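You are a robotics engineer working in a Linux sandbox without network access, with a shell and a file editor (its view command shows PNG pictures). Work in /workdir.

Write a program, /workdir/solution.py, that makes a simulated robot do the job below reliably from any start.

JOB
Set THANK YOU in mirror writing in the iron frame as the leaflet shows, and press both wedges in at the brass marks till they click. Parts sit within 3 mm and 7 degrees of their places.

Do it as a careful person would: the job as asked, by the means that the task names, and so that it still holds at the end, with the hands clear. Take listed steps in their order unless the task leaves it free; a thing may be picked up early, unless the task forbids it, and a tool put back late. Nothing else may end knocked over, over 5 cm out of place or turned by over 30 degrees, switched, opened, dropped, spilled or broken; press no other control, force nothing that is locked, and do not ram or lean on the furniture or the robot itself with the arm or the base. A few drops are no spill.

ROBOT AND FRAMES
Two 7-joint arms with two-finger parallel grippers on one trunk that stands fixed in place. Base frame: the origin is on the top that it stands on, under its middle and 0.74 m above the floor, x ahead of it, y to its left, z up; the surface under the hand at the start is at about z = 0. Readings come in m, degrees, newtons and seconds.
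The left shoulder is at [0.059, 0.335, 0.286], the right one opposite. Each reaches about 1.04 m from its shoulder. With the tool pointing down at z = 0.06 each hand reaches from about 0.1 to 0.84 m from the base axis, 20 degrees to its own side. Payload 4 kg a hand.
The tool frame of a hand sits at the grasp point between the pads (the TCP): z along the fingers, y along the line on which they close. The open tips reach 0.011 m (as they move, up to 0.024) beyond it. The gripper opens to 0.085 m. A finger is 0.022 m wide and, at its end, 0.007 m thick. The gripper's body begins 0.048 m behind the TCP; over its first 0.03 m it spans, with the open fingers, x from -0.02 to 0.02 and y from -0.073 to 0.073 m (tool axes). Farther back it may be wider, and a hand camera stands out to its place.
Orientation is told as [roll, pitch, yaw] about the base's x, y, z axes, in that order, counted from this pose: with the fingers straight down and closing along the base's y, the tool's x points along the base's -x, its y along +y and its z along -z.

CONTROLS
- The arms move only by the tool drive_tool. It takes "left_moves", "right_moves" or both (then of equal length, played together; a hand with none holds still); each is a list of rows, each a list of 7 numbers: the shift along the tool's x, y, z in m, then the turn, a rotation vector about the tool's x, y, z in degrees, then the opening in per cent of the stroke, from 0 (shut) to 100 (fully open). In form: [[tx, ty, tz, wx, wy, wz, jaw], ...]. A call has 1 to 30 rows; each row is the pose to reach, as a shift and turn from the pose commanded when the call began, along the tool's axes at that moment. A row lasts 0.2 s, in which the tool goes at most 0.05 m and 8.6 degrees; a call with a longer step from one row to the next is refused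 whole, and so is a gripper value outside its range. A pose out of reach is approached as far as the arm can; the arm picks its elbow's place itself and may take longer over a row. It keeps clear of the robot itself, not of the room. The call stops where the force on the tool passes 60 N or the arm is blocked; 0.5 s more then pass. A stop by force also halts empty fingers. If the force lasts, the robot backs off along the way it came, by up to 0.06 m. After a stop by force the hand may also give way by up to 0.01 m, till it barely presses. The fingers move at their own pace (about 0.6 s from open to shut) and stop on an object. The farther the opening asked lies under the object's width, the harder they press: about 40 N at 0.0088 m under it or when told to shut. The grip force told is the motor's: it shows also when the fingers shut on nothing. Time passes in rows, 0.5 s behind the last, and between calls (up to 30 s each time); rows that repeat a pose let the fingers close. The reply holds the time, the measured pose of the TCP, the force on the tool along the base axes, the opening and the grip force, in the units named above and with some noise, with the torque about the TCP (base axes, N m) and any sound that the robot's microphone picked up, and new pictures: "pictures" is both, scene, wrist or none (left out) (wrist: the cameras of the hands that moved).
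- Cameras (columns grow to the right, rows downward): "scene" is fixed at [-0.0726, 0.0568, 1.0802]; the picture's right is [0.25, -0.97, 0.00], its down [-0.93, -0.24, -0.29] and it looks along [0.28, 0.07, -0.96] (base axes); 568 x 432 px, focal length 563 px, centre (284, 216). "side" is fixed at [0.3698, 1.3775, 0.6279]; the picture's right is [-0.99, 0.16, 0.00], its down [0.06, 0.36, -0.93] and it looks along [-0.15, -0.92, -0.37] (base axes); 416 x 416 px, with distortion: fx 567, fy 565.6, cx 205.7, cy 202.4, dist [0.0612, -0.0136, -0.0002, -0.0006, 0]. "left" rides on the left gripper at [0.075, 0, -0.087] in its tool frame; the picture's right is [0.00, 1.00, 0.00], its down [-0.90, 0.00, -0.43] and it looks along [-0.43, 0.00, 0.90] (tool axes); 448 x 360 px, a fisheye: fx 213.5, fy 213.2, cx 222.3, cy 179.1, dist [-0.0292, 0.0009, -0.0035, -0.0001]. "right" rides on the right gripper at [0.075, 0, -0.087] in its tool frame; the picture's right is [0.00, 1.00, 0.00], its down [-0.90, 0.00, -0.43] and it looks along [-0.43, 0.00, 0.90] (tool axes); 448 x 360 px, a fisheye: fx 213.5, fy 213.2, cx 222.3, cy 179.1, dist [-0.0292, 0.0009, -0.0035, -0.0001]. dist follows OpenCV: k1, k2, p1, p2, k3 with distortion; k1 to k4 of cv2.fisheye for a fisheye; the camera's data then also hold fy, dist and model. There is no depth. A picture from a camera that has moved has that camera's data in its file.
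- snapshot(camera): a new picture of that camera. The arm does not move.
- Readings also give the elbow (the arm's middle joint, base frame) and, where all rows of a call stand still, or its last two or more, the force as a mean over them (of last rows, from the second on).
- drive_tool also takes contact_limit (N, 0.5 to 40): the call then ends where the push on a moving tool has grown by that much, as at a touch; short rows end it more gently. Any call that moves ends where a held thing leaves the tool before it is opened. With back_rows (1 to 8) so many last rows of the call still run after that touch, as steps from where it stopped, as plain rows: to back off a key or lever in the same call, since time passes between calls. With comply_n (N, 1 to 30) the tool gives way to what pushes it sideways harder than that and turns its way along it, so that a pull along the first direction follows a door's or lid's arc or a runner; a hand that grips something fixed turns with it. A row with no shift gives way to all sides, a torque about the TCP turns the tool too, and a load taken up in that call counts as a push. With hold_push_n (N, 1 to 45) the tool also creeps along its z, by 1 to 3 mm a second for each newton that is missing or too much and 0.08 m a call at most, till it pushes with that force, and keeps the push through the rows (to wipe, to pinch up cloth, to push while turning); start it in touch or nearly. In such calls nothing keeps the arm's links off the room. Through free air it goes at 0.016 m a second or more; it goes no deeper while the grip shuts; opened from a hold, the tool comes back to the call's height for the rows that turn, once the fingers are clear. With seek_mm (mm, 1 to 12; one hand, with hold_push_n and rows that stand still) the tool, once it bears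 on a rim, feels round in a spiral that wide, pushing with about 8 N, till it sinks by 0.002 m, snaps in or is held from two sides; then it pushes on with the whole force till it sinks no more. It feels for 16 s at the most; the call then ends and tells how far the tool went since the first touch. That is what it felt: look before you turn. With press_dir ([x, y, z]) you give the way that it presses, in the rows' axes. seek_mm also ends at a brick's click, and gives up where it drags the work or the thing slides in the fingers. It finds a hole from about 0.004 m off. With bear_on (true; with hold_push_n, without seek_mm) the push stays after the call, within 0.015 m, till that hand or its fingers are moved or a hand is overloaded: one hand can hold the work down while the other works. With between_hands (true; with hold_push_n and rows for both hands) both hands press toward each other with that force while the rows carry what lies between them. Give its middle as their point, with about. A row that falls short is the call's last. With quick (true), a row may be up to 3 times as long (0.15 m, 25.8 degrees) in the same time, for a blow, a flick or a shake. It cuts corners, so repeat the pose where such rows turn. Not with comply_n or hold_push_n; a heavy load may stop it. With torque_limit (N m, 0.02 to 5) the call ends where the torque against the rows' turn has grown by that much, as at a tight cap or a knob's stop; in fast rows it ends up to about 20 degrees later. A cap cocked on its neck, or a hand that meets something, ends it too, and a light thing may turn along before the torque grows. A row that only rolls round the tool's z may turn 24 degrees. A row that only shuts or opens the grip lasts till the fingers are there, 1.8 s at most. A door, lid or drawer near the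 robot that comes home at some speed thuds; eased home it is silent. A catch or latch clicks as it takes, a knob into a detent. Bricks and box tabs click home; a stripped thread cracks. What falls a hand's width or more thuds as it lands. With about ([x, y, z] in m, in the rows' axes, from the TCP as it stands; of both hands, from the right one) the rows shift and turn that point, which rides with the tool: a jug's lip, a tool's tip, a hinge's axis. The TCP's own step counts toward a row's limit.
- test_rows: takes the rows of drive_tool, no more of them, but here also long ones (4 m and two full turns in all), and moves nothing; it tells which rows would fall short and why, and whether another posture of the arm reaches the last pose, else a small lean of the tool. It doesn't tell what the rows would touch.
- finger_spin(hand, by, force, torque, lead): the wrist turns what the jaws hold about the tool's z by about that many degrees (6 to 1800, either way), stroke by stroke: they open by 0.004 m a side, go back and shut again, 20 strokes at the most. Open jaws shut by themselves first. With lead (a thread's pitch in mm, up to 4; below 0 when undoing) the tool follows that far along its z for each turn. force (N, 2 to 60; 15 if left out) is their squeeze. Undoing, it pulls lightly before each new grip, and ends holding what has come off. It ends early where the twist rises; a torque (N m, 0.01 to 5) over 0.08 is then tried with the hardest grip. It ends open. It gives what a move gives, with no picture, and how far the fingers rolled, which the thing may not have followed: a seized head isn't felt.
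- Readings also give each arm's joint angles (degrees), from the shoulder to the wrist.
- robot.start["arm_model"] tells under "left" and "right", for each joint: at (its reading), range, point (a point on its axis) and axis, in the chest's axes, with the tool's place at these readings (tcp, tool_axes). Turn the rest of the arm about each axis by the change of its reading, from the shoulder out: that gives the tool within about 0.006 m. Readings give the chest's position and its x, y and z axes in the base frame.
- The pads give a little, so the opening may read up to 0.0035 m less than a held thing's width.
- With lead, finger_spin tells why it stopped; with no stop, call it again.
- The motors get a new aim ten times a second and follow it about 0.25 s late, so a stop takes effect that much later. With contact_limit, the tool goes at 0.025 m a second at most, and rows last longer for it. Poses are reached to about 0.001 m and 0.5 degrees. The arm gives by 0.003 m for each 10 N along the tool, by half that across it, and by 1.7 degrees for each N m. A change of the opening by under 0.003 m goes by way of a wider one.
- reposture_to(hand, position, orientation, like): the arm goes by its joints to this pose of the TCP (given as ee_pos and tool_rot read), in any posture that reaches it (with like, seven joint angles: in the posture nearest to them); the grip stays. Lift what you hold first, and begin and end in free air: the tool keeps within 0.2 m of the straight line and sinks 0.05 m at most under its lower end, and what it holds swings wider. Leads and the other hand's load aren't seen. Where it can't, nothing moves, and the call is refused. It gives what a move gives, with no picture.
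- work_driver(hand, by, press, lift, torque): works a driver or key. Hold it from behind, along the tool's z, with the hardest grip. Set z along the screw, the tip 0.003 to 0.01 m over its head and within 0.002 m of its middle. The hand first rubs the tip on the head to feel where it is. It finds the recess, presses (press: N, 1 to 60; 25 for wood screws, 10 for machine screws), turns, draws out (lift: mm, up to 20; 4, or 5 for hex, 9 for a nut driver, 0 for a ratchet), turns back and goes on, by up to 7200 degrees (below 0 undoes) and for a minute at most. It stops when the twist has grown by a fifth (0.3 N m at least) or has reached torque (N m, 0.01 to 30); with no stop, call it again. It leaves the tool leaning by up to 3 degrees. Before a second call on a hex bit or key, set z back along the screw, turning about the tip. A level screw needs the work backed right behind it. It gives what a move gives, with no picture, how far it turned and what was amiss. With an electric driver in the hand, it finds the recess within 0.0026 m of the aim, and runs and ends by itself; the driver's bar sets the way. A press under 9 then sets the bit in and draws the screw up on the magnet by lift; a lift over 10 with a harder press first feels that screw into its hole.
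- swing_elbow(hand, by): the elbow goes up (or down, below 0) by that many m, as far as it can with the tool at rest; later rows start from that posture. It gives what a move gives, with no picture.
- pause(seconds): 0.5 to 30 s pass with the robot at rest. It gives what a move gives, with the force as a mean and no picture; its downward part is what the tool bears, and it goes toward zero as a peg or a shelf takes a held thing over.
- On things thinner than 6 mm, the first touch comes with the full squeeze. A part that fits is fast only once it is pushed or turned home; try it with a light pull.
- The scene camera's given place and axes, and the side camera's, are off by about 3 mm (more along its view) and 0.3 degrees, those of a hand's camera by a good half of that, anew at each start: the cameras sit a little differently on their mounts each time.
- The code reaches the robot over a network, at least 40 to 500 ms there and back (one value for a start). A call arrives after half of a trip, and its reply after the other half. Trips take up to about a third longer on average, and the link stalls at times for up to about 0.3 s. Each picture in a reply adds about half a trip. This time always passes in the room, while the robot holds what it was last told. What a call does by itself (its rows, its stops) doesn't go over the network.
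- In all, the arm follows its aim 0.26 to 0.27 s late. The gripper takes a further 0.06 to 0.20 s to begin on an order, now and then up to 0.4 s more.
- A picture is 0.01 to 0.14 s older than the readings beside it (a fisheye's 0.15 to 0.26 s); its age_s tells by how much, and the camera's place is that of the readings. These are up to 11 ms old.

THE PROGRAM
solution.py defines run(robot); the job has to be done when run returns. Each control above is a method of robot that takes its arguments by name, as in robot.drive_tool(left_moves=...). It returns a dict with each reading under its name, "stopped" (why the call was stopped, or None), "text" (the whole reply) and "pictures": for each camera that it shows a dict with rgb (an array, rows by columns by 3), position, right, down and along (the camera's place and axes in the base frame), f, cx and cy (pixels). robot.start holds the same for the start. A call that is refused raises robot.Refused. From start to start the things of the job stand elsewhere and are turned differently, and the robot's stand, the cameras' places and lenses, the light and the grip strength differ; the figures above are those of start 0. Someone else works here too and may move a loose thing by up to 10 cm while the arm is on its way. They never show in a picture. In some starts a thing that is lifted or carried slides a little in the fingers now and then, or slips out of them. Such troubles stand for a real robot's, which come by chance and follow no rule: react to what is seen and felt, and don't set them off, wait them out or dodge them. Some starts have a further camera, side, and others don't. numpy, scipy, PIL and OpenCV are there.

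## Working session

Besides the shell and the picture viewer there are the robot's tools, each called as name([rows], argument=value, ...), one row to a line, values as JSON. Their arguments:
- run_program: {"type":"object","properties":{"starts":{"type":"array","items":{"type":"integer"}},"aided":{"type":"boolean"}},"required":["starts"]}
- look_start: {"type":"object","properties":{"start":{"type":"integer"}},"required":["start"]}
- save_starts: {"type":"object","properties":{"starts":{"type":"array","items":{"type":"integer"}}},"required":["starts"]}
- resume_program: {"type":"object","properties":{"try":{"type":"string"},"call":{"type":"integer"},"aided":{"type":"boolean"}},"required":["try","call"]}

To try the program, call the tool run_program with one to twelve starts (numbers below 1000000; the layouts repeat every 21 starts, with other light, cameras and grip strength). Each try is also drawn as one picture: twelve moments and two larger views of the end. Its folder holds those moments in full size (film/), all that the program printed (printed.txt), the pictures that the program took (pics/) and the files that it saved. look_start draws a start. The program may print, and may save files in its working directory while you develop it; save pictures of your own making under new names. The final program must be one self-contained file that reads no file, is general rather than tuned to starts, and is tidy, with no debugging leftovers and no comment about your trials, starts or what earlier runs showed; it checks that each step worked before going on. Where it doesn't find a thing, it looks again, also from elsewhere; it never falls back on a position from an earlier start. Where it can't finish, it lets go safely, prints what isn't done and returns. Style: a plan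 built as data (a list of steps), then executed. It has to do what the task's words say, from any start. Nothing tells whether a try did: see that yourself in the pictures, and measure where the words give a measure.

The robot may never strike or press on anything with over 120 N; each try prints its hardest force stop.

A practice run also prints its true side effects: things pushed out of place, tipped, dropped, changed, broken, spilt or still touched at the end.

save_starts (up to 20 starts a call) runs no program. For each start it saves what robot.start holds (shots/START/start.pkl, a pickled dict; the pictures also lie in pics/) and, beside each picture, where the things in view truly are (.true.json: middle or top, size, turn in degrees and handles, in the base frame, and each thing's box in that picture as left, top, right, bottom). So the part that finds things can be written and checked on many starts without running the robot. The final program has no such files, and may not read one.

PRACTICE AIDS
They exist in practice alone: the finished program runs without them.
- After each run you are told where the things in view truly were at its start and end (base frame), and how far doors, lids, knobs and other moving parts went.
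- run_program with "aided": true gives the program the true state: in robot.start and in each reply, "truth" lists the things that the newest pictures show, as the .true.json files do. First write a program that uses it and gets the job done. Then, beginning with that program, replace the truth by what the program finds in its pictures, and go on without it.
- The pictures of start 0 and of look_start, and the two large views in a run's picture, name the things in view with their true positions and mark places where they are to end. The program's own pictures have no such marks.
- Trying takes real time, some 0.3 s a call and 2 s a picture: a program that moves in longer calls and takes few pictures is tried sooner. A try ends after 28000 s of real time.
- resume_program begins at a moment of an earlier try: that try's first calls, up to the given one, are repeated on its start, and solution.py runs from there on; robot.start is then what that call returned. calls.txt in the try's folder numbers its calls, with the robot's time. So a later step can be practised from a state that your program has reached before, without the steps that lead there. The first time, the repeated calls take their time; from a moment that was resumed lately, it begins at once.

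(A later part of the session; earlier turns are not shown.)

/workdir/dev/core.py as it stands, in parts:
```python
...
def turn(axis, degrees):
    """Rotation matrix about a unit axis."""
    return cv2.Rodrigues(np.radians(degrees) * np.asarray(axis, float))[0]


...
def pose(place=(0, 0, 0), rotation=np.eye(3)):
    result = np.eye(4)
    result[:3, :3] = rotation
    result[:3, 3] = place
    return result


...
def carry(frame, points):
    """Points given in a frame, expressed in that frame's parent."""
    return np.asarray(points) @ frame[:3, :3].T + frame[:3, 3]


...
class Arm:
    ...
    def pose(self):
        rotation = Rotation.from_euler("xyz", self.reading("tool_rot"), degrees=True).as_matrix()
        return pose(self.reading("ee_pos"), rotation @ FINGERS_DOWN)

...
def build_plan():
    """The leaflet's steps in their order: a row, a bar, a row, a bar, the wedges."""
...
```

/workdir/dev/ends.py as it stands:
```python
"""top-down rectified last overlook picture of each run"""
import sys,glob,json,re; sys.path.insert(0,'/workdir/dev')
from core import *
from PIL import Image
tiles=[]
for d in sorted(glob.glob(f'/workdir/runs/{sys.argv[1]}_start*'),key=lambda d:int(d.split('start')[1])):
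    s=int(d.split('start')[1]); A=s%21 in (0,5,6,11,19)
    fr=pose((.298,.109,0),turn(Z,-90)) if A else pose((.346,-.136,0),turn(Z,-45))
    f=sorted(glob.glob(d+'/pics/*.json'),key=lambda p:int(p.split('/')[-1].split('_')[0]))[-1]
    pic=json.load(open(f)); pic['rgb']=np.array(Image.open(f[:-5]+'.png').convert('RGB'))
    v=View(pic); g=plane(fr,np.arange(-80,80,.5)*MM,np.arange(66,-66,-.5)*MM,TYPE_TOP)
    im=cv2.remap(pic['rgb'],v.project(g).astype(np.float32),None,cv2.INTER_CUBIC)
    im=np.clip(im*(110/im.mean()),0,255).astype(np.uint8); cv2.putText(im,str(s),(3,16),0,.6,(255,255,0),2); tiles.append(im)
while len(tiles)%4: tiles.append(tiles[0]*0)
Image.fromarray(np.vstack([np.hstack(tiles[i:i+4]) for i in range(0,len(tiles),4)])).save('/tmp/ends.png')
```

run_program(starts=[105,106,107,108,109,110,111,112,113,114,125], aided=false)

```text
start 105: the program ran to its end; ended at 918 s after 517 calls; force stops 0; side effects: none; picture: runs/032_start105/film.png
truly, at the start (base frame, m): letter t block middle [0.13, 0.24, 0.012], turned 66.0 degrees; letter h block middle [0.458, 0.284, 0.011], turned -152.0 degrees; letter a block middle [0.245, 0.225, 0.021], turned 42.0 degrees; letter n block middle [0.176, 0.129, 0.015], turned -77.0 degrees; letter k block middle [0.115, 0.163, 0.012], turned 122.0 degrees; spacing bar middle [0.379, 0.349, 0.016], turned 7.0 degrees; heart block middle [0.4, -0.001, 0.021], turned -159.0 degrees; letter y block middle [0.204, -0.042, 0.021], turned 61.0 degrees; letter o block middle [0.389, 0.286, 0.021], turned 115.0 degrees; letter u block middle [0.212, 0.322, 0.021], turned -143.0 degrees; heart block middle [0.284, -0.161, 0.021], turned -156.0 degrees; spacing bar middle [0.42, -0.169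, 0.016], turned 3.0 degrees; brass wedge middle [0.344, 0.218, 0.023], turned -162.0 degrees; brass wedge middle [0.393, 0.105, 0.023], turned -155.0 degrees; type setting leaflet middle [0.573, 0.109, 0.133], turned -90.0 degrees; iron type frame middle [0.298, 0.109, 0.017], turned -90.0 degrees
truly, at the end (base frame, m): letter t block middle [0.328, 0.065, 0.026], turned -90.0 degrees; letter h block middle [0.328, 0.086, 0.026], turned 90.0 degrees; letter a block middle [0.328, 0.109, 0.026], turned -90.0 degrees; letter n block middle [0.328, 0.132, 0.026], turned 90.0 degrees; letter k block middle [0.328, 0.154, 0.026], turned -90.0 degrees; spacing bar middle [0.309, 0.11, 0.021], turned 90.0 degrees; heart block middle [0.291, 0.154, 0.026], turned -90.0 degrees; letter y block middle [0.291, 0.088, 0.026], turned -90.0 degrees; letter o block middle [0.291, 0.111, 0.026], turned -90.0 degrees; letter u block middle [0.291, 0.132, 0.026], turned -90.0 degrees; heart block middle [0.291, 0.066, 0.026], turned -90.0 degrees; spacing bar middle [0.272, 0.109, 0.021], turned 90.0 degrees; brass wedge middle [0.261, 0.082, 0.028], turned 90.0 degrees; brass wedge middle [0.261, 0.138, 0.028], turned 90.0 degrees
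N at -22, 30 mm: the block is not as it was seen

start 106: the program ran to its end; ended at 893 s after 515 calls; force stops 0; side effects: none; picture: runs/032_start106/film.png
truly, at the start (base frame, m): letter t block middle [0.475, -0.122, 0.021], turned -158.0 degrees; letter h block middle [0.128, 0.05, 0.021], turned -167.0 degrees; letter a block middle [0.289, -0.272, 0.012], turned -23.0 degrees; letter n block middle [0.361, -0.256, 0.021], turned 49.0 degrees; letter k block middle [0.419, -0.304, 0.021], turned -164.0 degrees; spacing bar middle [0.255, 0.095, 0.016], turned -166.0 degrees; heart block middle [0.58, -0.18, 0.021], turned 150.0 degrees; letter y block middle [0.291, 0.014, 0.021], turned -83.0 degrees; letter o block middle [0.373, 0.038, 0.021], turned 156.0 degrees; letter u block middle [0.438, 0.014, 0.013], turned 120.0 degrees; heart block middle [0.49, -0.433, 0.011], turned -174.0 degrees; spacing bar middle [0.498, -0.215, 0.016], turned 119.0 degrees; brass wedge middle [0.378, -0.038, 0.023], turned 139.0 degrees; brass wedge middle [0.436, -0.101, 0.023], turned 20.0 degrees; type setting leaflet middle [0.557, 0.054, 0.133], turned -45.0 degrees; iron type frame middle [0.346, -0.136, 0.017], turned -45.0 degrees
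truly, at the end (base frame, m): letter t block middle [0.398, -0.146, 0.026], turned -45.0 degrees; letter h block middle [0.383, -0.131, 0.026], turned 135.0 degrees; letter a block middle [0.367, -0.115, 0.026], turned -45.0 degrees; letter n block middle [0.351, -0.1, 0.026], turned -45.0 degrees; letter k block middle [0.335, -0.084, 0.026], turned -45.0 degrees; spacing bar middle [0.327, -0.155, 0.021], turned -45.0 degrees; heart block middle [0.309, -0.11, 0.026], turned -45.0 degrees; letter y block middle [0.355, -0.156, 0.026], turned -45.0 degrees; letter o block middle [0.339, -0.14, 0.026], turned 135.0 degrees; letter u block middle [0.324, -0.125, 0.026], turned -45.0 degrees; heart block middle [0.371, -0.172, 0.026], turned -45.0 degrees; spacing bar middle [0.353, -0.128, 0.021], turned -45.0 degrees; brass wedge middle [0.339, -0.182, 0.028], turned -45.0 degrees; brass wedge middle [0.299, -0.143, 0.028], turned -45.0 degrees
wedge at -28, -37 mm: the wedge looks different from near by

start 107: the program ran to its end; ended at 872 s after 521 calls; force stops 0; side effects: none; picture: runs/032_start107/film.png
truly, at the start (base frame, m): letter t block middle [0.385, 0.061, 0.01], turned 71.0 degrees; letter h block middle [0.432, -0.05, 0.021], turned -69.0 degrees; letter a block middle [0.216, -0.23, 0.012], turned 64.0 degrees; letter n block middle [0.463, -0.17, 0.021], turned 13.0 degrees; letter k block middle [0.167, -0.038, 0.021], turned 128.0 degrees; spacing bar middle [0.187, 0.12, 0.015], turned 0.0 degrees; heart block middle [0.61, -0.265, 0.021], turned 28.0 degrees; letter y block middle [0.192, -0.299, 0.012], turned -132.0 degrees; letter o block middle [0.305, 0.057, 0.021], turned 33.0 degrees; letter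 u block middle [0.245, 0.013, 0.021], turned 121.0 degrees; heart block middle [0.246, -0.18, 0.021], turned 113.0 degrees; spacing bar middle [0.289, -0.302, 0.007], turned 136.0 degrees; brass wedge middle [0.301, -0.037, 0.023], turned 111.0 degrees; brass wedge middle [0.44, -0.103, 0.023], turned 162.0 degrees; type setting leaflet middle [0.556, 0.05, 0.133], turned -45.0 degrees; letter r block middle [0.473, -0.356, 0.021], turned -45.0 degrees
truly, at the end (base frame, m): letter t block middle [0.399, -0.147, 0.026], turned -45.0 degrees; letter h block middle [0.383, -0.131, 0.026], turned 135.0 degrees; letter a block middle [0.367, -0.115, 0.026], turned -45.0 degrees; letter n block middle [0.351, -0.099, 0.026], turned -45.0 degrees; letter k block middle [0.336, -0.084, 0.026], turned -45.0 degrees; spacing bar middle [0.328, -0.154, 0.021], turned 135.0 degrees; heart block middle [0.371, -0.171, 0.026], turned -45.0 degrees; letter y block middle [0.355, -0.156, 0.026], turned -45.0 degrees; letter o block middle [0.34, -0.14, 0.026], turned -45.0 degrees; letter u block middle [0.324, -0.125, 0.026], turned -45.0 degrees; heart block middle [0.309, -0.11, 0.026], turned -45.0 degrees; spacing bar middle [0.353, -0.127, 0.021], turned -45.0 degrees; brass wedge middle [0.3, -0.142, 0.028], turned -45.0 degrees; brass wedge middle [0.339, -0.182, 0.028], turned -45.0 degrees

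start 108: the program ran to its end; ended at 997 s after 582 calls; force stops 0; side effects: none; picture: runs/032_start108/film.png
truly, at the start (base frame, m): letter t block middle [0.12, -0.139, 0.012], turned 3.0 degrees; letter h block middle [0.205, -0.205, 0.012], turned -135.0 degrees; letter a block middle [0.427, 0.011, 0.012], turned 60.0 degrees; letter n block middle [0.254, -0.252, 0.012], turned 94.0 degrees; letter k block middle [0.46, -0.166, 0.021], turned 149.0 degrees; spacing bar middle [0.295, 0.1, 0.016], turned -23.0 degrees; heart block middle [0.617, -0.274, 0.021], turned 152.0 degrees; letter y block middle [0.281, -0.022, 0.021], turned 24.0 degrees; letter o block middle [0.098, -0.091, 0.012], turned -20.0 degrees; letter u block middle [0.211, 0.126, 0.021], turned 143.0 degrees; heart block middle [0.498, -0.229, 0.021], turned 121.0 degrees; spacing bar middle [0.35, -0.409, 0.007], turned 48.0 degrees; brass wedge middle [0.373, -0.024, 0.023], turned -63.0 degrees; brass wedge middle [0.53, -0.081, 0.005], turned 129.0 degrees; letter r block middle [0.473, -0.356, 0.021], turned -45.0 degrees; type setting leaflet middle [0.545, 0.063, 0.133], turned -45.0 degrees
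truly, at the end (base frame, m): letter t block middle [0.398, -0.146, 0.026], turned -45.0 degrees; letter h block middle [0.383, -0.131, 0.026], turned 135.0 degrees; letter a block middle [0.367, -0.115, 0.026], turned -45.0 degrees; letter n block middle [0.351, -0.099, 0.026], turned 135.0 degrees; letter k block middle [0.335, -0.084, 0.026], turned -45.0 degrees; spacing bar middle [0.353, -0.128, 0.021], turned 135.0 degrees; heart block middle [0.372, -0.172, 0.026], turned -45.0 degrees; letter y block middle [0.356, -0.156, 0.026], turned -45.0 degrees; letter o block middle [0.34, -0.14, 0.026], turned -45.0 degrees; letter u block middle [0.324, -0.125, 0.026], turned -45.0 degrees; heart block middle [0.309, -0.11, 0.026], turned -45.0 degrees; spacing bar middle [0.328, -0.155, 0.021], turned -45.0 degrees; brass wedge middle [0.3, -0.143, 0.028], turned 135.0 degrees; brass wedge middle [0.339, -0.182, 0.028], turned -45.0 degrees
wedge at 28, -37 mm: the wedge has moved

start 109: the program ran to its end; ended at 1039 s after 620 calls; force stops 0; side effects: none; picture: runs/032_start109/film.png
truly, at the start (base frame, m): letter t block middle [0.202, -0.177, 0.013], turned 107.0 degrees; letter h block middle [0.275, -0.251, 0.011], turned 31.0 degrees; letter a block middle [0.385, -0.367, 0.012], turned 45.0 degrees; letter n block middle [0.492, -0.184, 0.021], turned -105.0 degrees; letter k block middle [0.126, -0.011, 0.021], turned -10.0 degrees; spacing bar middle [0.063, -0.089, 0.007], turned 36.0 degrees; heart block middle [0.199, -0.233, 0.012], turned -60.0 degrees; letter y block middle [0.228, -0.283, 0.012], turned -170.0 degrees; letter o block middle [0.26, -0.088, 0.021], turned 160.0 degrees; letter u block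 middle [0.172, -0.137, 0.013], turned 148.0 degrees; heart block middle [0.43, -0.31, 0.021], turned 171.0 degrees; spacing bar middle [0.6, -0.268, 0.016], turned -94.0 degrees; brass wedge middle [0.325, 0.006, 0.023], turned -129.0 degrees; brass wedge middle [0.397, -0.073, 0.023], turned -10.0 degrees; type setting leaflet middle [0.552, 0.036, 0.133], turned -47.0 degrees; iron type frame middle [0.346, -0.136, 0.017], turned -45.0 degrees
truly, at the end (base frame, m): letter t block middle [0.399, -0.147, 0.026], turned -45.0 degrees; letter h block middle [0.383, -0.131, 0.026], turned -45.0 degrees; letter a block middle [0.367, -0.115, 0.026], turned -45.0 degrees; letter n block middle [0.351, -0.099, 0.026], turned 135.0 degrees; letter k block middle [0.335, -0.084, 0.026], turned -45.0 degrees; spacing bar middle [0.353, -0.128, 0.021], turned 135.0 degrees; heart block middle [0.309, -0.11, 0.026], turned -45.0 degrees; letter y block middle [0.355, -0.156, 0.026], turned -45.0 degrees; letter o block middle [0.339, -0.14, 0.026], turned 135.0 degrees; letter u block middle [0.324, -0.125, 0.026], turned -45.0 degrees; heart block middle [0.371, -0.172, 0.026], turned -45.0 degrees; spacing bar middle [0.328, -0.155, 0.021], turned -45.0 degrees; brass wedge middle [0.339, -0.182, 0.028], turned 135.0 degrees; brass wedge middle [0.3, -0.143, 0.028], turned 135.0 degrees
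T at 44, 30 mm: the block has moved

start 110: the program ran to its end; ended at 990 s after 568 calls; force stops 0; side effects: none; picture: runs/032_start110/film.png
truly, at the start (base frame, m): letter t block middle [0.403, 0.285, 0.021], turned 145.0 degrees; letter h block middle [0.14, 0.124, 0.012], turned 101.0 degrees; letter a block middle [0.139, -0.028, 0.012], turned 175.0 degrees; letter n block middle [0.158, 0.055, 0.012], turned 124.0 degrees; letter k block middle [0.194, 0.356, 0.021], turned -35.0 degrees; spacing bar middle [0.279, 0.287, 0.016], turned 25.0 degrees; heart block middle [0.194, 0.145, 0.021], turned 135.0 degrees; letter y block middle [0.423, -0.041, 0.021], turned 127.0 degrees; letter o block middle [0.456, 0.319, 0.016], turned 96.0 degrees; letter u block middle [0.312, 0.42, 0.013], turned 168.0 degrees; heart block middle [0.194, -0.058, 0.021], turned -166.0 degrees; spacing bar middle [0.269, -0.277, 0.007], turned 119.0 degrees; brass wedge middle [0.331, 0.225, 0.023], turned 107.0 degrees; brass wedge middle [0.458, 0.096, 0.005], turned 90.0 degrees; iron type frame middle [0.298, 0.109, 0.017], turned -90.0 degrees; type board middle [0.318, 0.109, 0.009], turned -90.0 degrees
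truly, at the end (base frame, m): letter t block middle [0.328, 0.065, 0.026], turned -90.0 degrees; letter h block middle [0.328, 0.086, 0.026], turned -90.0 degrees; letter a block middle [0.328, 0.109, 0.026], turned -90.0 degrees; letter n block middle [0.328, 0.131, 0.026], turned -90.0 degrees; letter k block middle [0.328, 0.153, 0.026], turned -90.0 degrees; spacing bar middle [0.309, 0.11, 0.021], turned -90.0 degrees; heart block middle [0.291, 0.154, 0.026], turned -90.0 degrees; letter y block middle [0.291, 0.088, 0.026], turned -90.0 degrees; letter o block middle [0.291, 0.111, 0.026], turned -90.0 degrees; letter u block middle [0.291, 0.132, 0.026], turned -90.0 degrees; heart block middle [0.291, 0.066, 0.026], turned -90.0 degrees; spacing bar middle [0.272, 0.109, 0.021], turned -90.0 degrees; brass wedge middle [0.261, 0.137, 0.028], turned -90.0 degrees; brass wedge middle [0.261, 0.081, 0.028], turned -90.0 degrees

start 111: the program ran to its end; ended at 1352 s after 695 calls; force stops 0; side effects: none; picture: runs/032_start111/film.png
truly, at the start (base frame, m): letter t block middle [0.278, 0.253, 0.021], turned -7.0 degrees; letter h block middle [0.205, 0.23, 0.021], turned -64.0 degrees; letter a block middle [0.461, -0.039, 0.013], turned -88.0 degrees; letter n block middle [0.395, -0.196, 0.012], turned -107.0 degrees; letter k block middle [0.135, 0.254, 0.012], turned -78.0 degrees; spacing bar middle [0.167, 0.029, 0.013], turned -161.0 degrees; heart block middle [0.311, -0.212, 0.012], turned -147.0 degrees; letter y block middle [0.39, 0.145, 0.021], turned 166.0 degrees; letter o block middle [0.345, 0.363, 0.021], turned 162.0 degrees; letter u block middle [0.132, 0.202, 0.012], turned 147.0 degrees;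 heart block middle [0.274, 0.211, 0.021], turned -62.0 degrees; spacing bar middle [0.143, -0.082, 0.007], turned -132.0 degrees; brass wedge middle [0.458, 0.176, 0.005], turned -88.0 degrees; brass wedge middle [0.433, 0.031, 0.023], turned -179.0 degrees; type setting leaflet middle [0.573, 0.109, 0.133], turned -90.0 degrees; letter e block middle [0.293, 0.354, 0.021], turned -90.0 degrees
truly, at the end (base frame, m): letter t block middle [0.328, 0.065, 0.026], turned -90.0 degrees; letter h block middle [0.328, 0.086, 0.026], turned 90.0 degrees; letter a block middle [0.328, 0.109, 0.026], turned -90.0 degrees; letter n block middle [0.328, 0.131, 0.026], turned 90.0 degrees; letter k block middle [0.328, 0.153, 0.026], turned -90.0 degrees; spacing bar middle [0.272, 0.109, 0.021], turned -90.0 degrees; heart block middle [0.291, 0.066, 0.026], turned -90.0 degrees; letter y block middle [0.291, 0.089, 0.026], turned -90.0 degrees; letter o block middle [0.291, 0.111, 0.026], turned 90.0 degrees; letter u block middle [0.291, 0.132, 0.026], turned -90.0 degrees; heart block middle [0.291, 0.154, 0.026], turned -90.0 degrees; spacing bar middle [0.309, 0.11, 0.021], turned 90.0 degrees; brass wedge middle [0.261, 0.081, 0.028], turned 90.0 degrees; brass wedge middle [0.261, 0.137, 0.028], turned 90.0 degrees
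U at -23, -7 mm: there is no clear way for the right hand

start 112: the program ran to its end; ended at 904 s after 555 calls; force stops 0; side effects: none; picture: runs/032_start112/film.png
truly, at the start (base frame, m): letter t block middle [0.117, 0.017, 0.021], turned -48.0 degrees; letter h block middle [0.206, 0.068, 0.021], turned -15.0 degrees; letter a block middle [0.472, -0.222, 0.021], turned 21.0 degrees; letter n block middle [0.221, -0.192, 0.011], turned -81.0 degrees; letter k block middle [0.253, -0.27, 0.012], turned -117.0 degrees; spacing bar middle [0.289, 0.026, 0.016], turned 168.0 degrees; heart block middle [0.28, -0.235, 0.017], turned 165.0 degrees; letter y block middle [0.586, -0.274, 0.021], turned 23.0 degrees; letter o block middle [0.093, -0.12, 0.012], turned 88.0 degrees; letter u block middle [0.192, -0.253, 0.012], turned 142.0 degrees; heart block middle [0.264, -0.079, 0.021], turned 57.0 degrees; spacing bar middle [0.565, -0.162, 0.016], turned 125.0 degrees; brass wedge middle [0.516, -0.084, 0.014], turned 134.0 degrees; brass wedge middle [0.462, -0.174, 0.023], turned -93.0 degrees; type setting leaflet middle [0.561, 0.049, 0.133], turned -45.0 degrees; letter r block middle [0.473, -0.356, 0.021], turned -45.0 degrees
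truly, at the end (base frame, m): letter t block middle [0.398, -0.146, 0.026], turned -45.0 degrees; letter h block middle [0.383, -0.131, 0.026], turned -45.0 degrees; letter a block middle [0.367, -0.115, 0.026], turned -45.0 degrees; letter n block middle [0.351, -0.099, 0.026], turned -45.0 degrees; letter k block middle [0.336, -0.084, 0.026], turned -45.0 degrees; spacing bar middle [0.353, -0.128, 0.021], turned -45.0 degrees; heart block middle [0.372, -0.172, 0.026], turned -45.0 degrees; letter y block middle [0.356, -0.156, 0.026], turned -45.0 degrees; letter o block middle [0.34, -0.14, 0.026], turned -45.0 degrees; letter u block middle [0.324, -0.125, 0.026], turned -45.0 degrees; heart block middle [0.309, -0.11, 0.026], turned -45.0 degrees; spacing bar middle [0.328, -0.154, 0.021], turned -45.0 degrees; brass wedge middle [0.339, -0.182, 0.028], turned -45.0 degrees; brass wedge middle [0.299, -0.142, 0.028], turned 135.0 degrees
N at -22, 30 mm: there is no clear way for the left hand

start 113: the program ran to its end; ended at 1096 s after 599 calls; force stops 0; side effects: none; picture: runs/032_start113/film.png
truly, at the start (base frame, m): letter t block middle [0.501, -0.136, 0.021], turned 158.0 degrees; letter h block middle [0.409, -0.073, 0.021], turned 114.0 degrees; letter a block middle [0.308, 0.088, 0.021], turned -6.0 degrees; letter n block middle [0.644, -0.187, 0.011], turned 172.0 degrees; letter k block middle [0.206, -0.364, 0.012], turned -172.0 degrees; spacing bar middle [0.188, -0.156, 0.006], turned -31.0 degrees; heart block middle [0.569, -0.317, 0.021], turned 168.0 degrees; letter y block middle [0.389, -0.325, 0.021], turned -39.0 degrees; letter o block middle [0.532, -0.219, 0.021], turned -100.0 degrees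; letter u block middle [0.107, -0.043, 0.021], turned -153.0 degrees; heart block middle [0.282, -0.285, 0.012], turned -161.0 degrees; spacing bar middle [0.457, -0.219, 0.016], turned -144.0 degrees; brass wedge middle [0.442, -0.004, 0.005], turned 123.0 degrees; brass wedge middle [0.512, -0.076, 0.014], turned -36.0 degrees; type setting leaflet middle [0.54, 0.058, 0.133], turned -45.0 degrees; letter r block middle [0.473, -0.356, 0.021], turned -45.0 degrees
truly, at the end (base frame, m): letter t block middle [0.398, -0.146, 0.026], turned -45.0 degrees; letter h block middle [0.383, -0.131, 0.026], turned -45.0 degrees; letter a block middle [0.367, -0.115, 0.026], turned -45.0 degrees; letter n block middle [0.351, -0.099, 0.026], turned 135.0 degrees; letter k block middle [0.335, -0.084, 0.026], turned -45.0 degrees; spacing bar middle [0.327, -0.155, 0.021], turned 135.0 degrees; heart block middle [0.371, -0.172, 0.026], turned -45.0 degrees; letter y block middle [0.355, -0.156, 0.026], turned -45.0 degrees; letter o block middle [0.339, -0.14, 0.026], turned 135.0 degrees; letter u block middle [0.324, -0.125, 0.026], turned -45.0 degrees; heart block middle [0.309, -0.11, 0.026], turned -45.0 degrees; spacing bar middle [0.353, -0.128, 0.021], turned -45.0 degrees; brass wedge middle [0.339, -0.182, 0.028], turned -45.0 degrees; brass wedge middle [0.299, -0.143, 0.028], turned 135.0 degrees

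start 114: the program ran to its end; ended at 840 s after 489 calls; force stops 0; side effects: none; picture: runs/032_start114/film.png
truly, at the start (base frame, m): letter t block middle [0.21, -0.138, 0.021], turned 23.0 degrees; letter h block middle [0.283, -0.242, 0.012], turned 52.0 degrees; letter a block middle [0.525, -0.139, 0.021], turned 162.0 degrees; letter n block middle [0.417, -0.276, 0.021], turned -24.0 degrees; letter k block middle [0.457, -0.235, 0.021], turned 45.0 degrees; spacing bar middle [0.41, 0.012, 0.014], turned -55.0 degrees; heart block middle [0.482, -0.117, 0.021], turned 164.0 degrees; letter y block middle [0.583, -0.17, 0.021], turned 163.0 degrees; letter o block middle [0.276, -0.066, 0.021], turned 102.0 degrees; letter u block middle [0.168, -0.235, 0.012], turned -36.0 degrees; heart block middle [0.279, -0.383, 0.012], turned -8.0 degrees; spacing bar middle [0.605, -0.308, 0.014], turned -98.0 degrees; brass wedge middle [0.311, -0.017, 0.023], turned 16.0 degrees; brass wedge middle [0.409, -0.081, 0.023], turned 146.0 degrees; type setting leaflet middle [0.54, 0.058, 0.133], turned -45.0 degrees; letter r block middle [0.473, -0.356, 0.021], turned -45.0 degrees
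truly, at the end (base frame, m): letter t block middle [0.398, -0.146, 0.026], turned -45.0 degrees; letter h block middle [0.383, -0.131, 0.026], turned -45.0 degrees; letter a block middle [0.367, -0.115, 0.026], turned -45.0 degrees; letter n block middle [0.351, -0.1, 0.026], turned -45.0 degrees; letter k block middle [0.335, -0.084, 0.026], turned -45.0 degrees; spacing bar middle [0.353, -0.128, 0.021], turned 135.0 degrees; heart block middle [0.309, -0.11, 0.026], turned -45.0 degrees; letter y block middle [0.355, -0.156, 0.026], turned -45.0 degrees; letter o block middle [0.339, -0.14, 0.026], turned -45.0 degrees; letter u block middle [0.324, -0.125, 0.026], turned -45.0 degrees; heart block middle [0.371, -0.172, 0.026], turned -45.0 degrees; spacing bar middle [0.327, -0.155, 0.021], turned -45.0 degrees; brass wedge middle [0.339, -0.182, 0.028], turned -45.0 degrees; brass wedge middle [0.299, -0.143, 0.028], turned -45.0 degrees
heart at 44, -7 mm: the fingers shut to 0 mm on the block
heart at 44, -7 mm: the block is not as it was seen

start 125: the program ran to its end; ended at 890 s after 510 calls; force stops 0; side effects: none; picture: runs/032_start125/film.png
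truly, at the start (base frame, m): letter t block middle [0.081, -0.06, 0.012], turned 117.0 degrees; letter h block middle [0.178, -0.014, 0.021], turned 64.0 degrees; letter a block middle [0.175, -0.07, 0.021], turned -131.0 degrees; letter n block middle [0.378, -0.247, 0.021], turned 68.0 degrees; letter k block middle [0.224, -0.218, 0.012], turned 43.0 degrees; spacing bar middle [0.19, 0.122, 0.016], turned 102.0 degrees; heart block middle [0.197, -0.304, 0.012], turned -74.0 degrees; letter y block middle [0.35, -0.311, 0.016], turned 153.0 degrees; letter o block middle [0.475, -0.218, 0.021], turned 54.0 degrees; letter u block middle [0.317, 0.073, 0.021], turned 119.0 degrees; heart block middle [0.149, -0.235, 0.012], turned 114.0 degrees; spacing bar middle [0.588, -0.264, 0.016], turned 55.0 degrees; brass wedge middle [0.283, -0.021, 0.023], turned 123.0 degrees; brass wedge middle [0.448, -0.076, 0.023], turned -45.0 degrees; type setting leaflet middle [0.607, -0.01, 0.133], turned -42.0 degrees; iron type frame middle [0.346, -0.136, 0.017], turned -45.0 degrees
truly, at the end (base frame, m): letter t block middle [0.398, -0.146, 0.026], turned -45.0 degrees; letter h block middle [0.383, -0.131, 0.026], turned -45.0 degrees; letter a block middle [0.367, -0.115, 0.026], turned -45.0 degrees; letter n block middle [0.351, -0.099, 0.026], turned -45.0 degrees; letter k block middle [0.335, -0.084, 0.026], turned -45.0 degrees; spacing bar middle [0.327, -0.155, 0.021], turned -45.0 degrees; heart block middle [0.372, -0.172, 0.026], turned -45.0 degrees; letter y block middle [0.356, -0.156, 0.026], turned -45.0 degrees; letter o block middle [0.34, -0.14, 0.026], turned -45.0 degrees; letter u block middle [0.324, -0.125, 0.026], turned -45.0 degrees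; heart block middle [0.309, -0.11, 0.026], turned -45.0 degrees; spacing bar middle [0.353, -0.128, 0.021], turned 135.0 degrees; brass wedge middle [0.299, -0.143, 0.028], turned -45.0 degrees; brass wedge middle [0.339, -0.182, 0.028], turned 135.0 degrees
```

```bash
cd /workdir; python dev/ends.py 032; cmp solution.py runs/032_start105/solution.py && echo "solution.py is the file that was run"; cat runs/032_start*/printed.txt | sort | uniq -c; python - <<'EOF'
import numpy as np
# worst logged end positions against the nominal places (base frame, rounded to 1 mm by the tool)
import sys; sys.path.insert(0,'/workdir/dev')
from core import *
for name,fr,seen in (('A',pose((.298,.109,0),turn(Z,-90)),[(.328,.153),(.328,.154),(.328,.131),(.328,.132),(.328,.109),(.328,.086),(.328,.065),(.309,.110),(.291,.154),(.291,.132),(.291,.111),(.291,.088),(.291,.089),(.291,.066),(.272,.109),(.261,.081),(.261,.082),(.261,.137),(.261,.138)]),
  ('B',pose((.346,-.136,0),turn(Z,-45)),[(.335,-.084),(.336,-.084),(.351,-.099),(.351,-.1),(.367,-.115),(.383,-.131),(.398,-.146),(.399,-.147),(.353,-.128),(.353,-.127),(.309,-.11),(.324,-.125),(.339,-.14),(.34,-.14),(.355,-.156),(.356,-.156),(.371,-.172),(.371,-.171),(.372,-.172),(.327,-.155),(.328,-.154),(.328,-.155),(.299,-.143),(.3,-.142),(.299,-.142),(.3,-.143),(.339,-.182)])):
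    places=np.array([carry(fr,(s.x,s.y,0))[:2] for s in build_plan()])
    print(name,'worst mm',round(max(np.linalg.norm(places-p,axis=1).min() for p in seen)*1e3,1))
EOF
```

```text
solution.py is the file that was run
      1 N at -22, 30 mm: the block is not as it was seen
      1 N at -22, 30 mm: there is no clear way for the left hand
      1 T at 44, 30 mm: the block has moved
      1 U at -23, -7 mm: there is no clear way for the right hand
      1 heart at 44, -7 mm: the block is not as it was seen
      1 heart at 44, -7 mm: the fingers shut to 0 mm on the block
      1 wedge at -28, -37 mm: the wedge looks different from near by
      1 wedge at 28, -37 mm: the wedge has moved
A worst mm 1.3
B worst mm 1.7
```

View /tmp/ends.png

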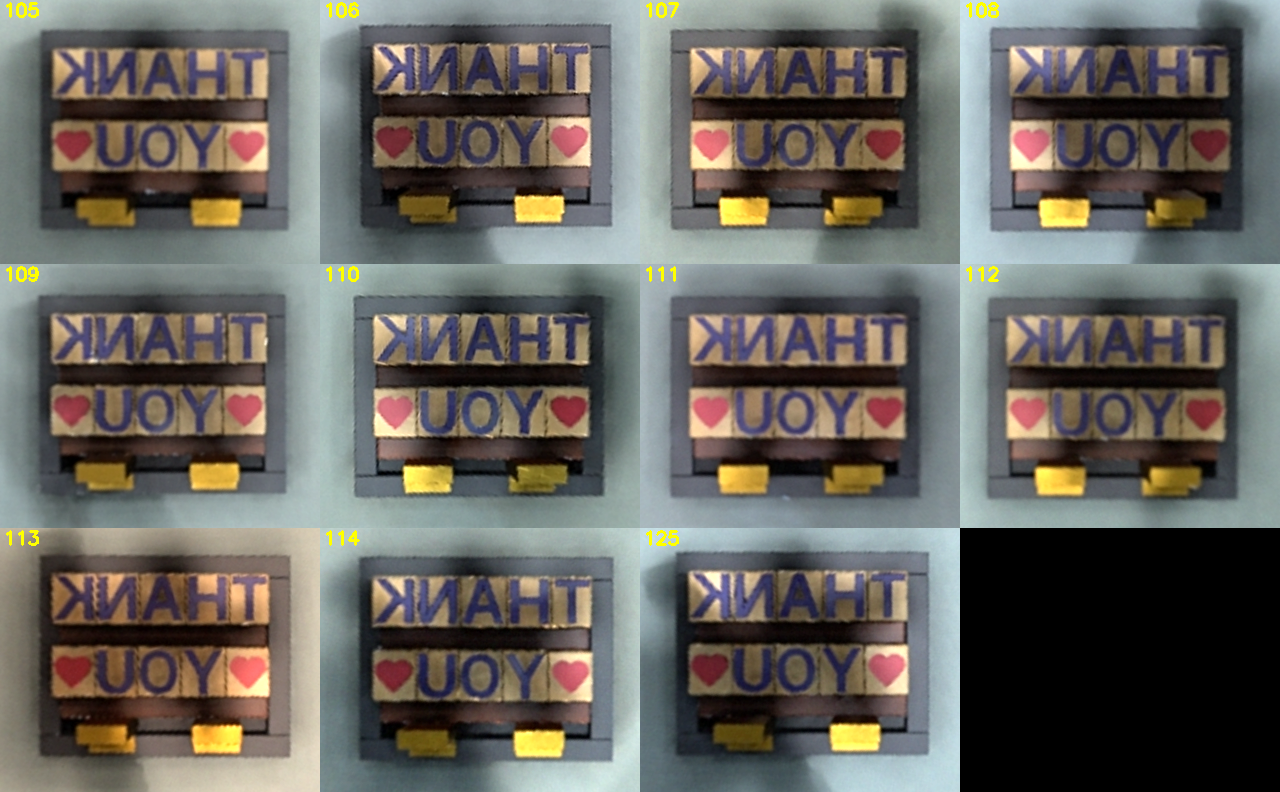

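View /workdir/runs/032_start111/film.png

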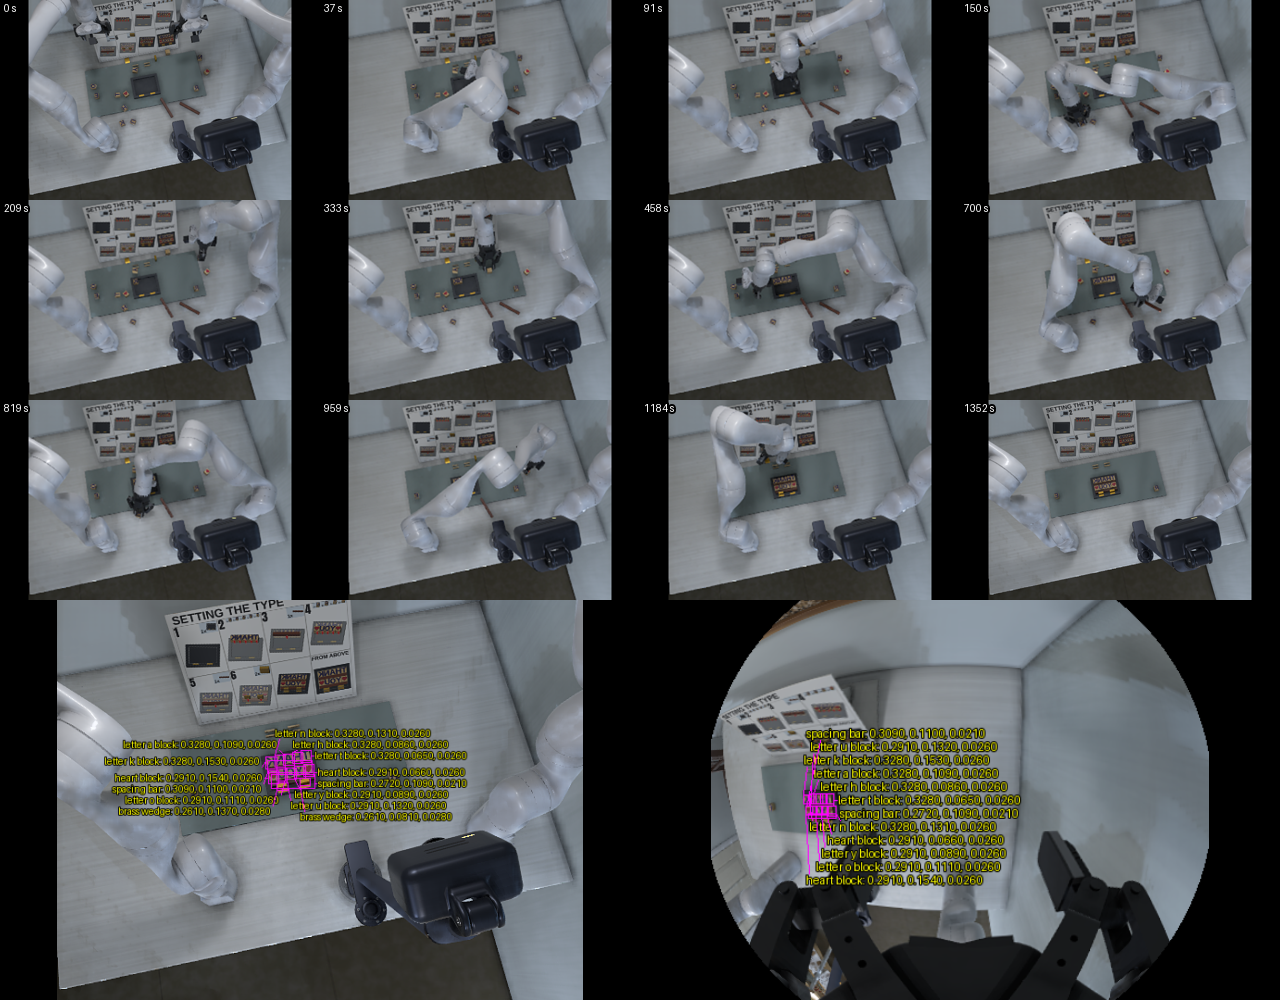

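```bash
cd /workdir && cmp solution.py dev/final_032.py && echo identical && python3 -m py_compile solution.py && wc -l solution.py && grep -nE "open\(|pickle|truth|imwrite|np\.load|np\.save" solution.py; echo checked
```

```text
identical
2266 solution.py
checked
```

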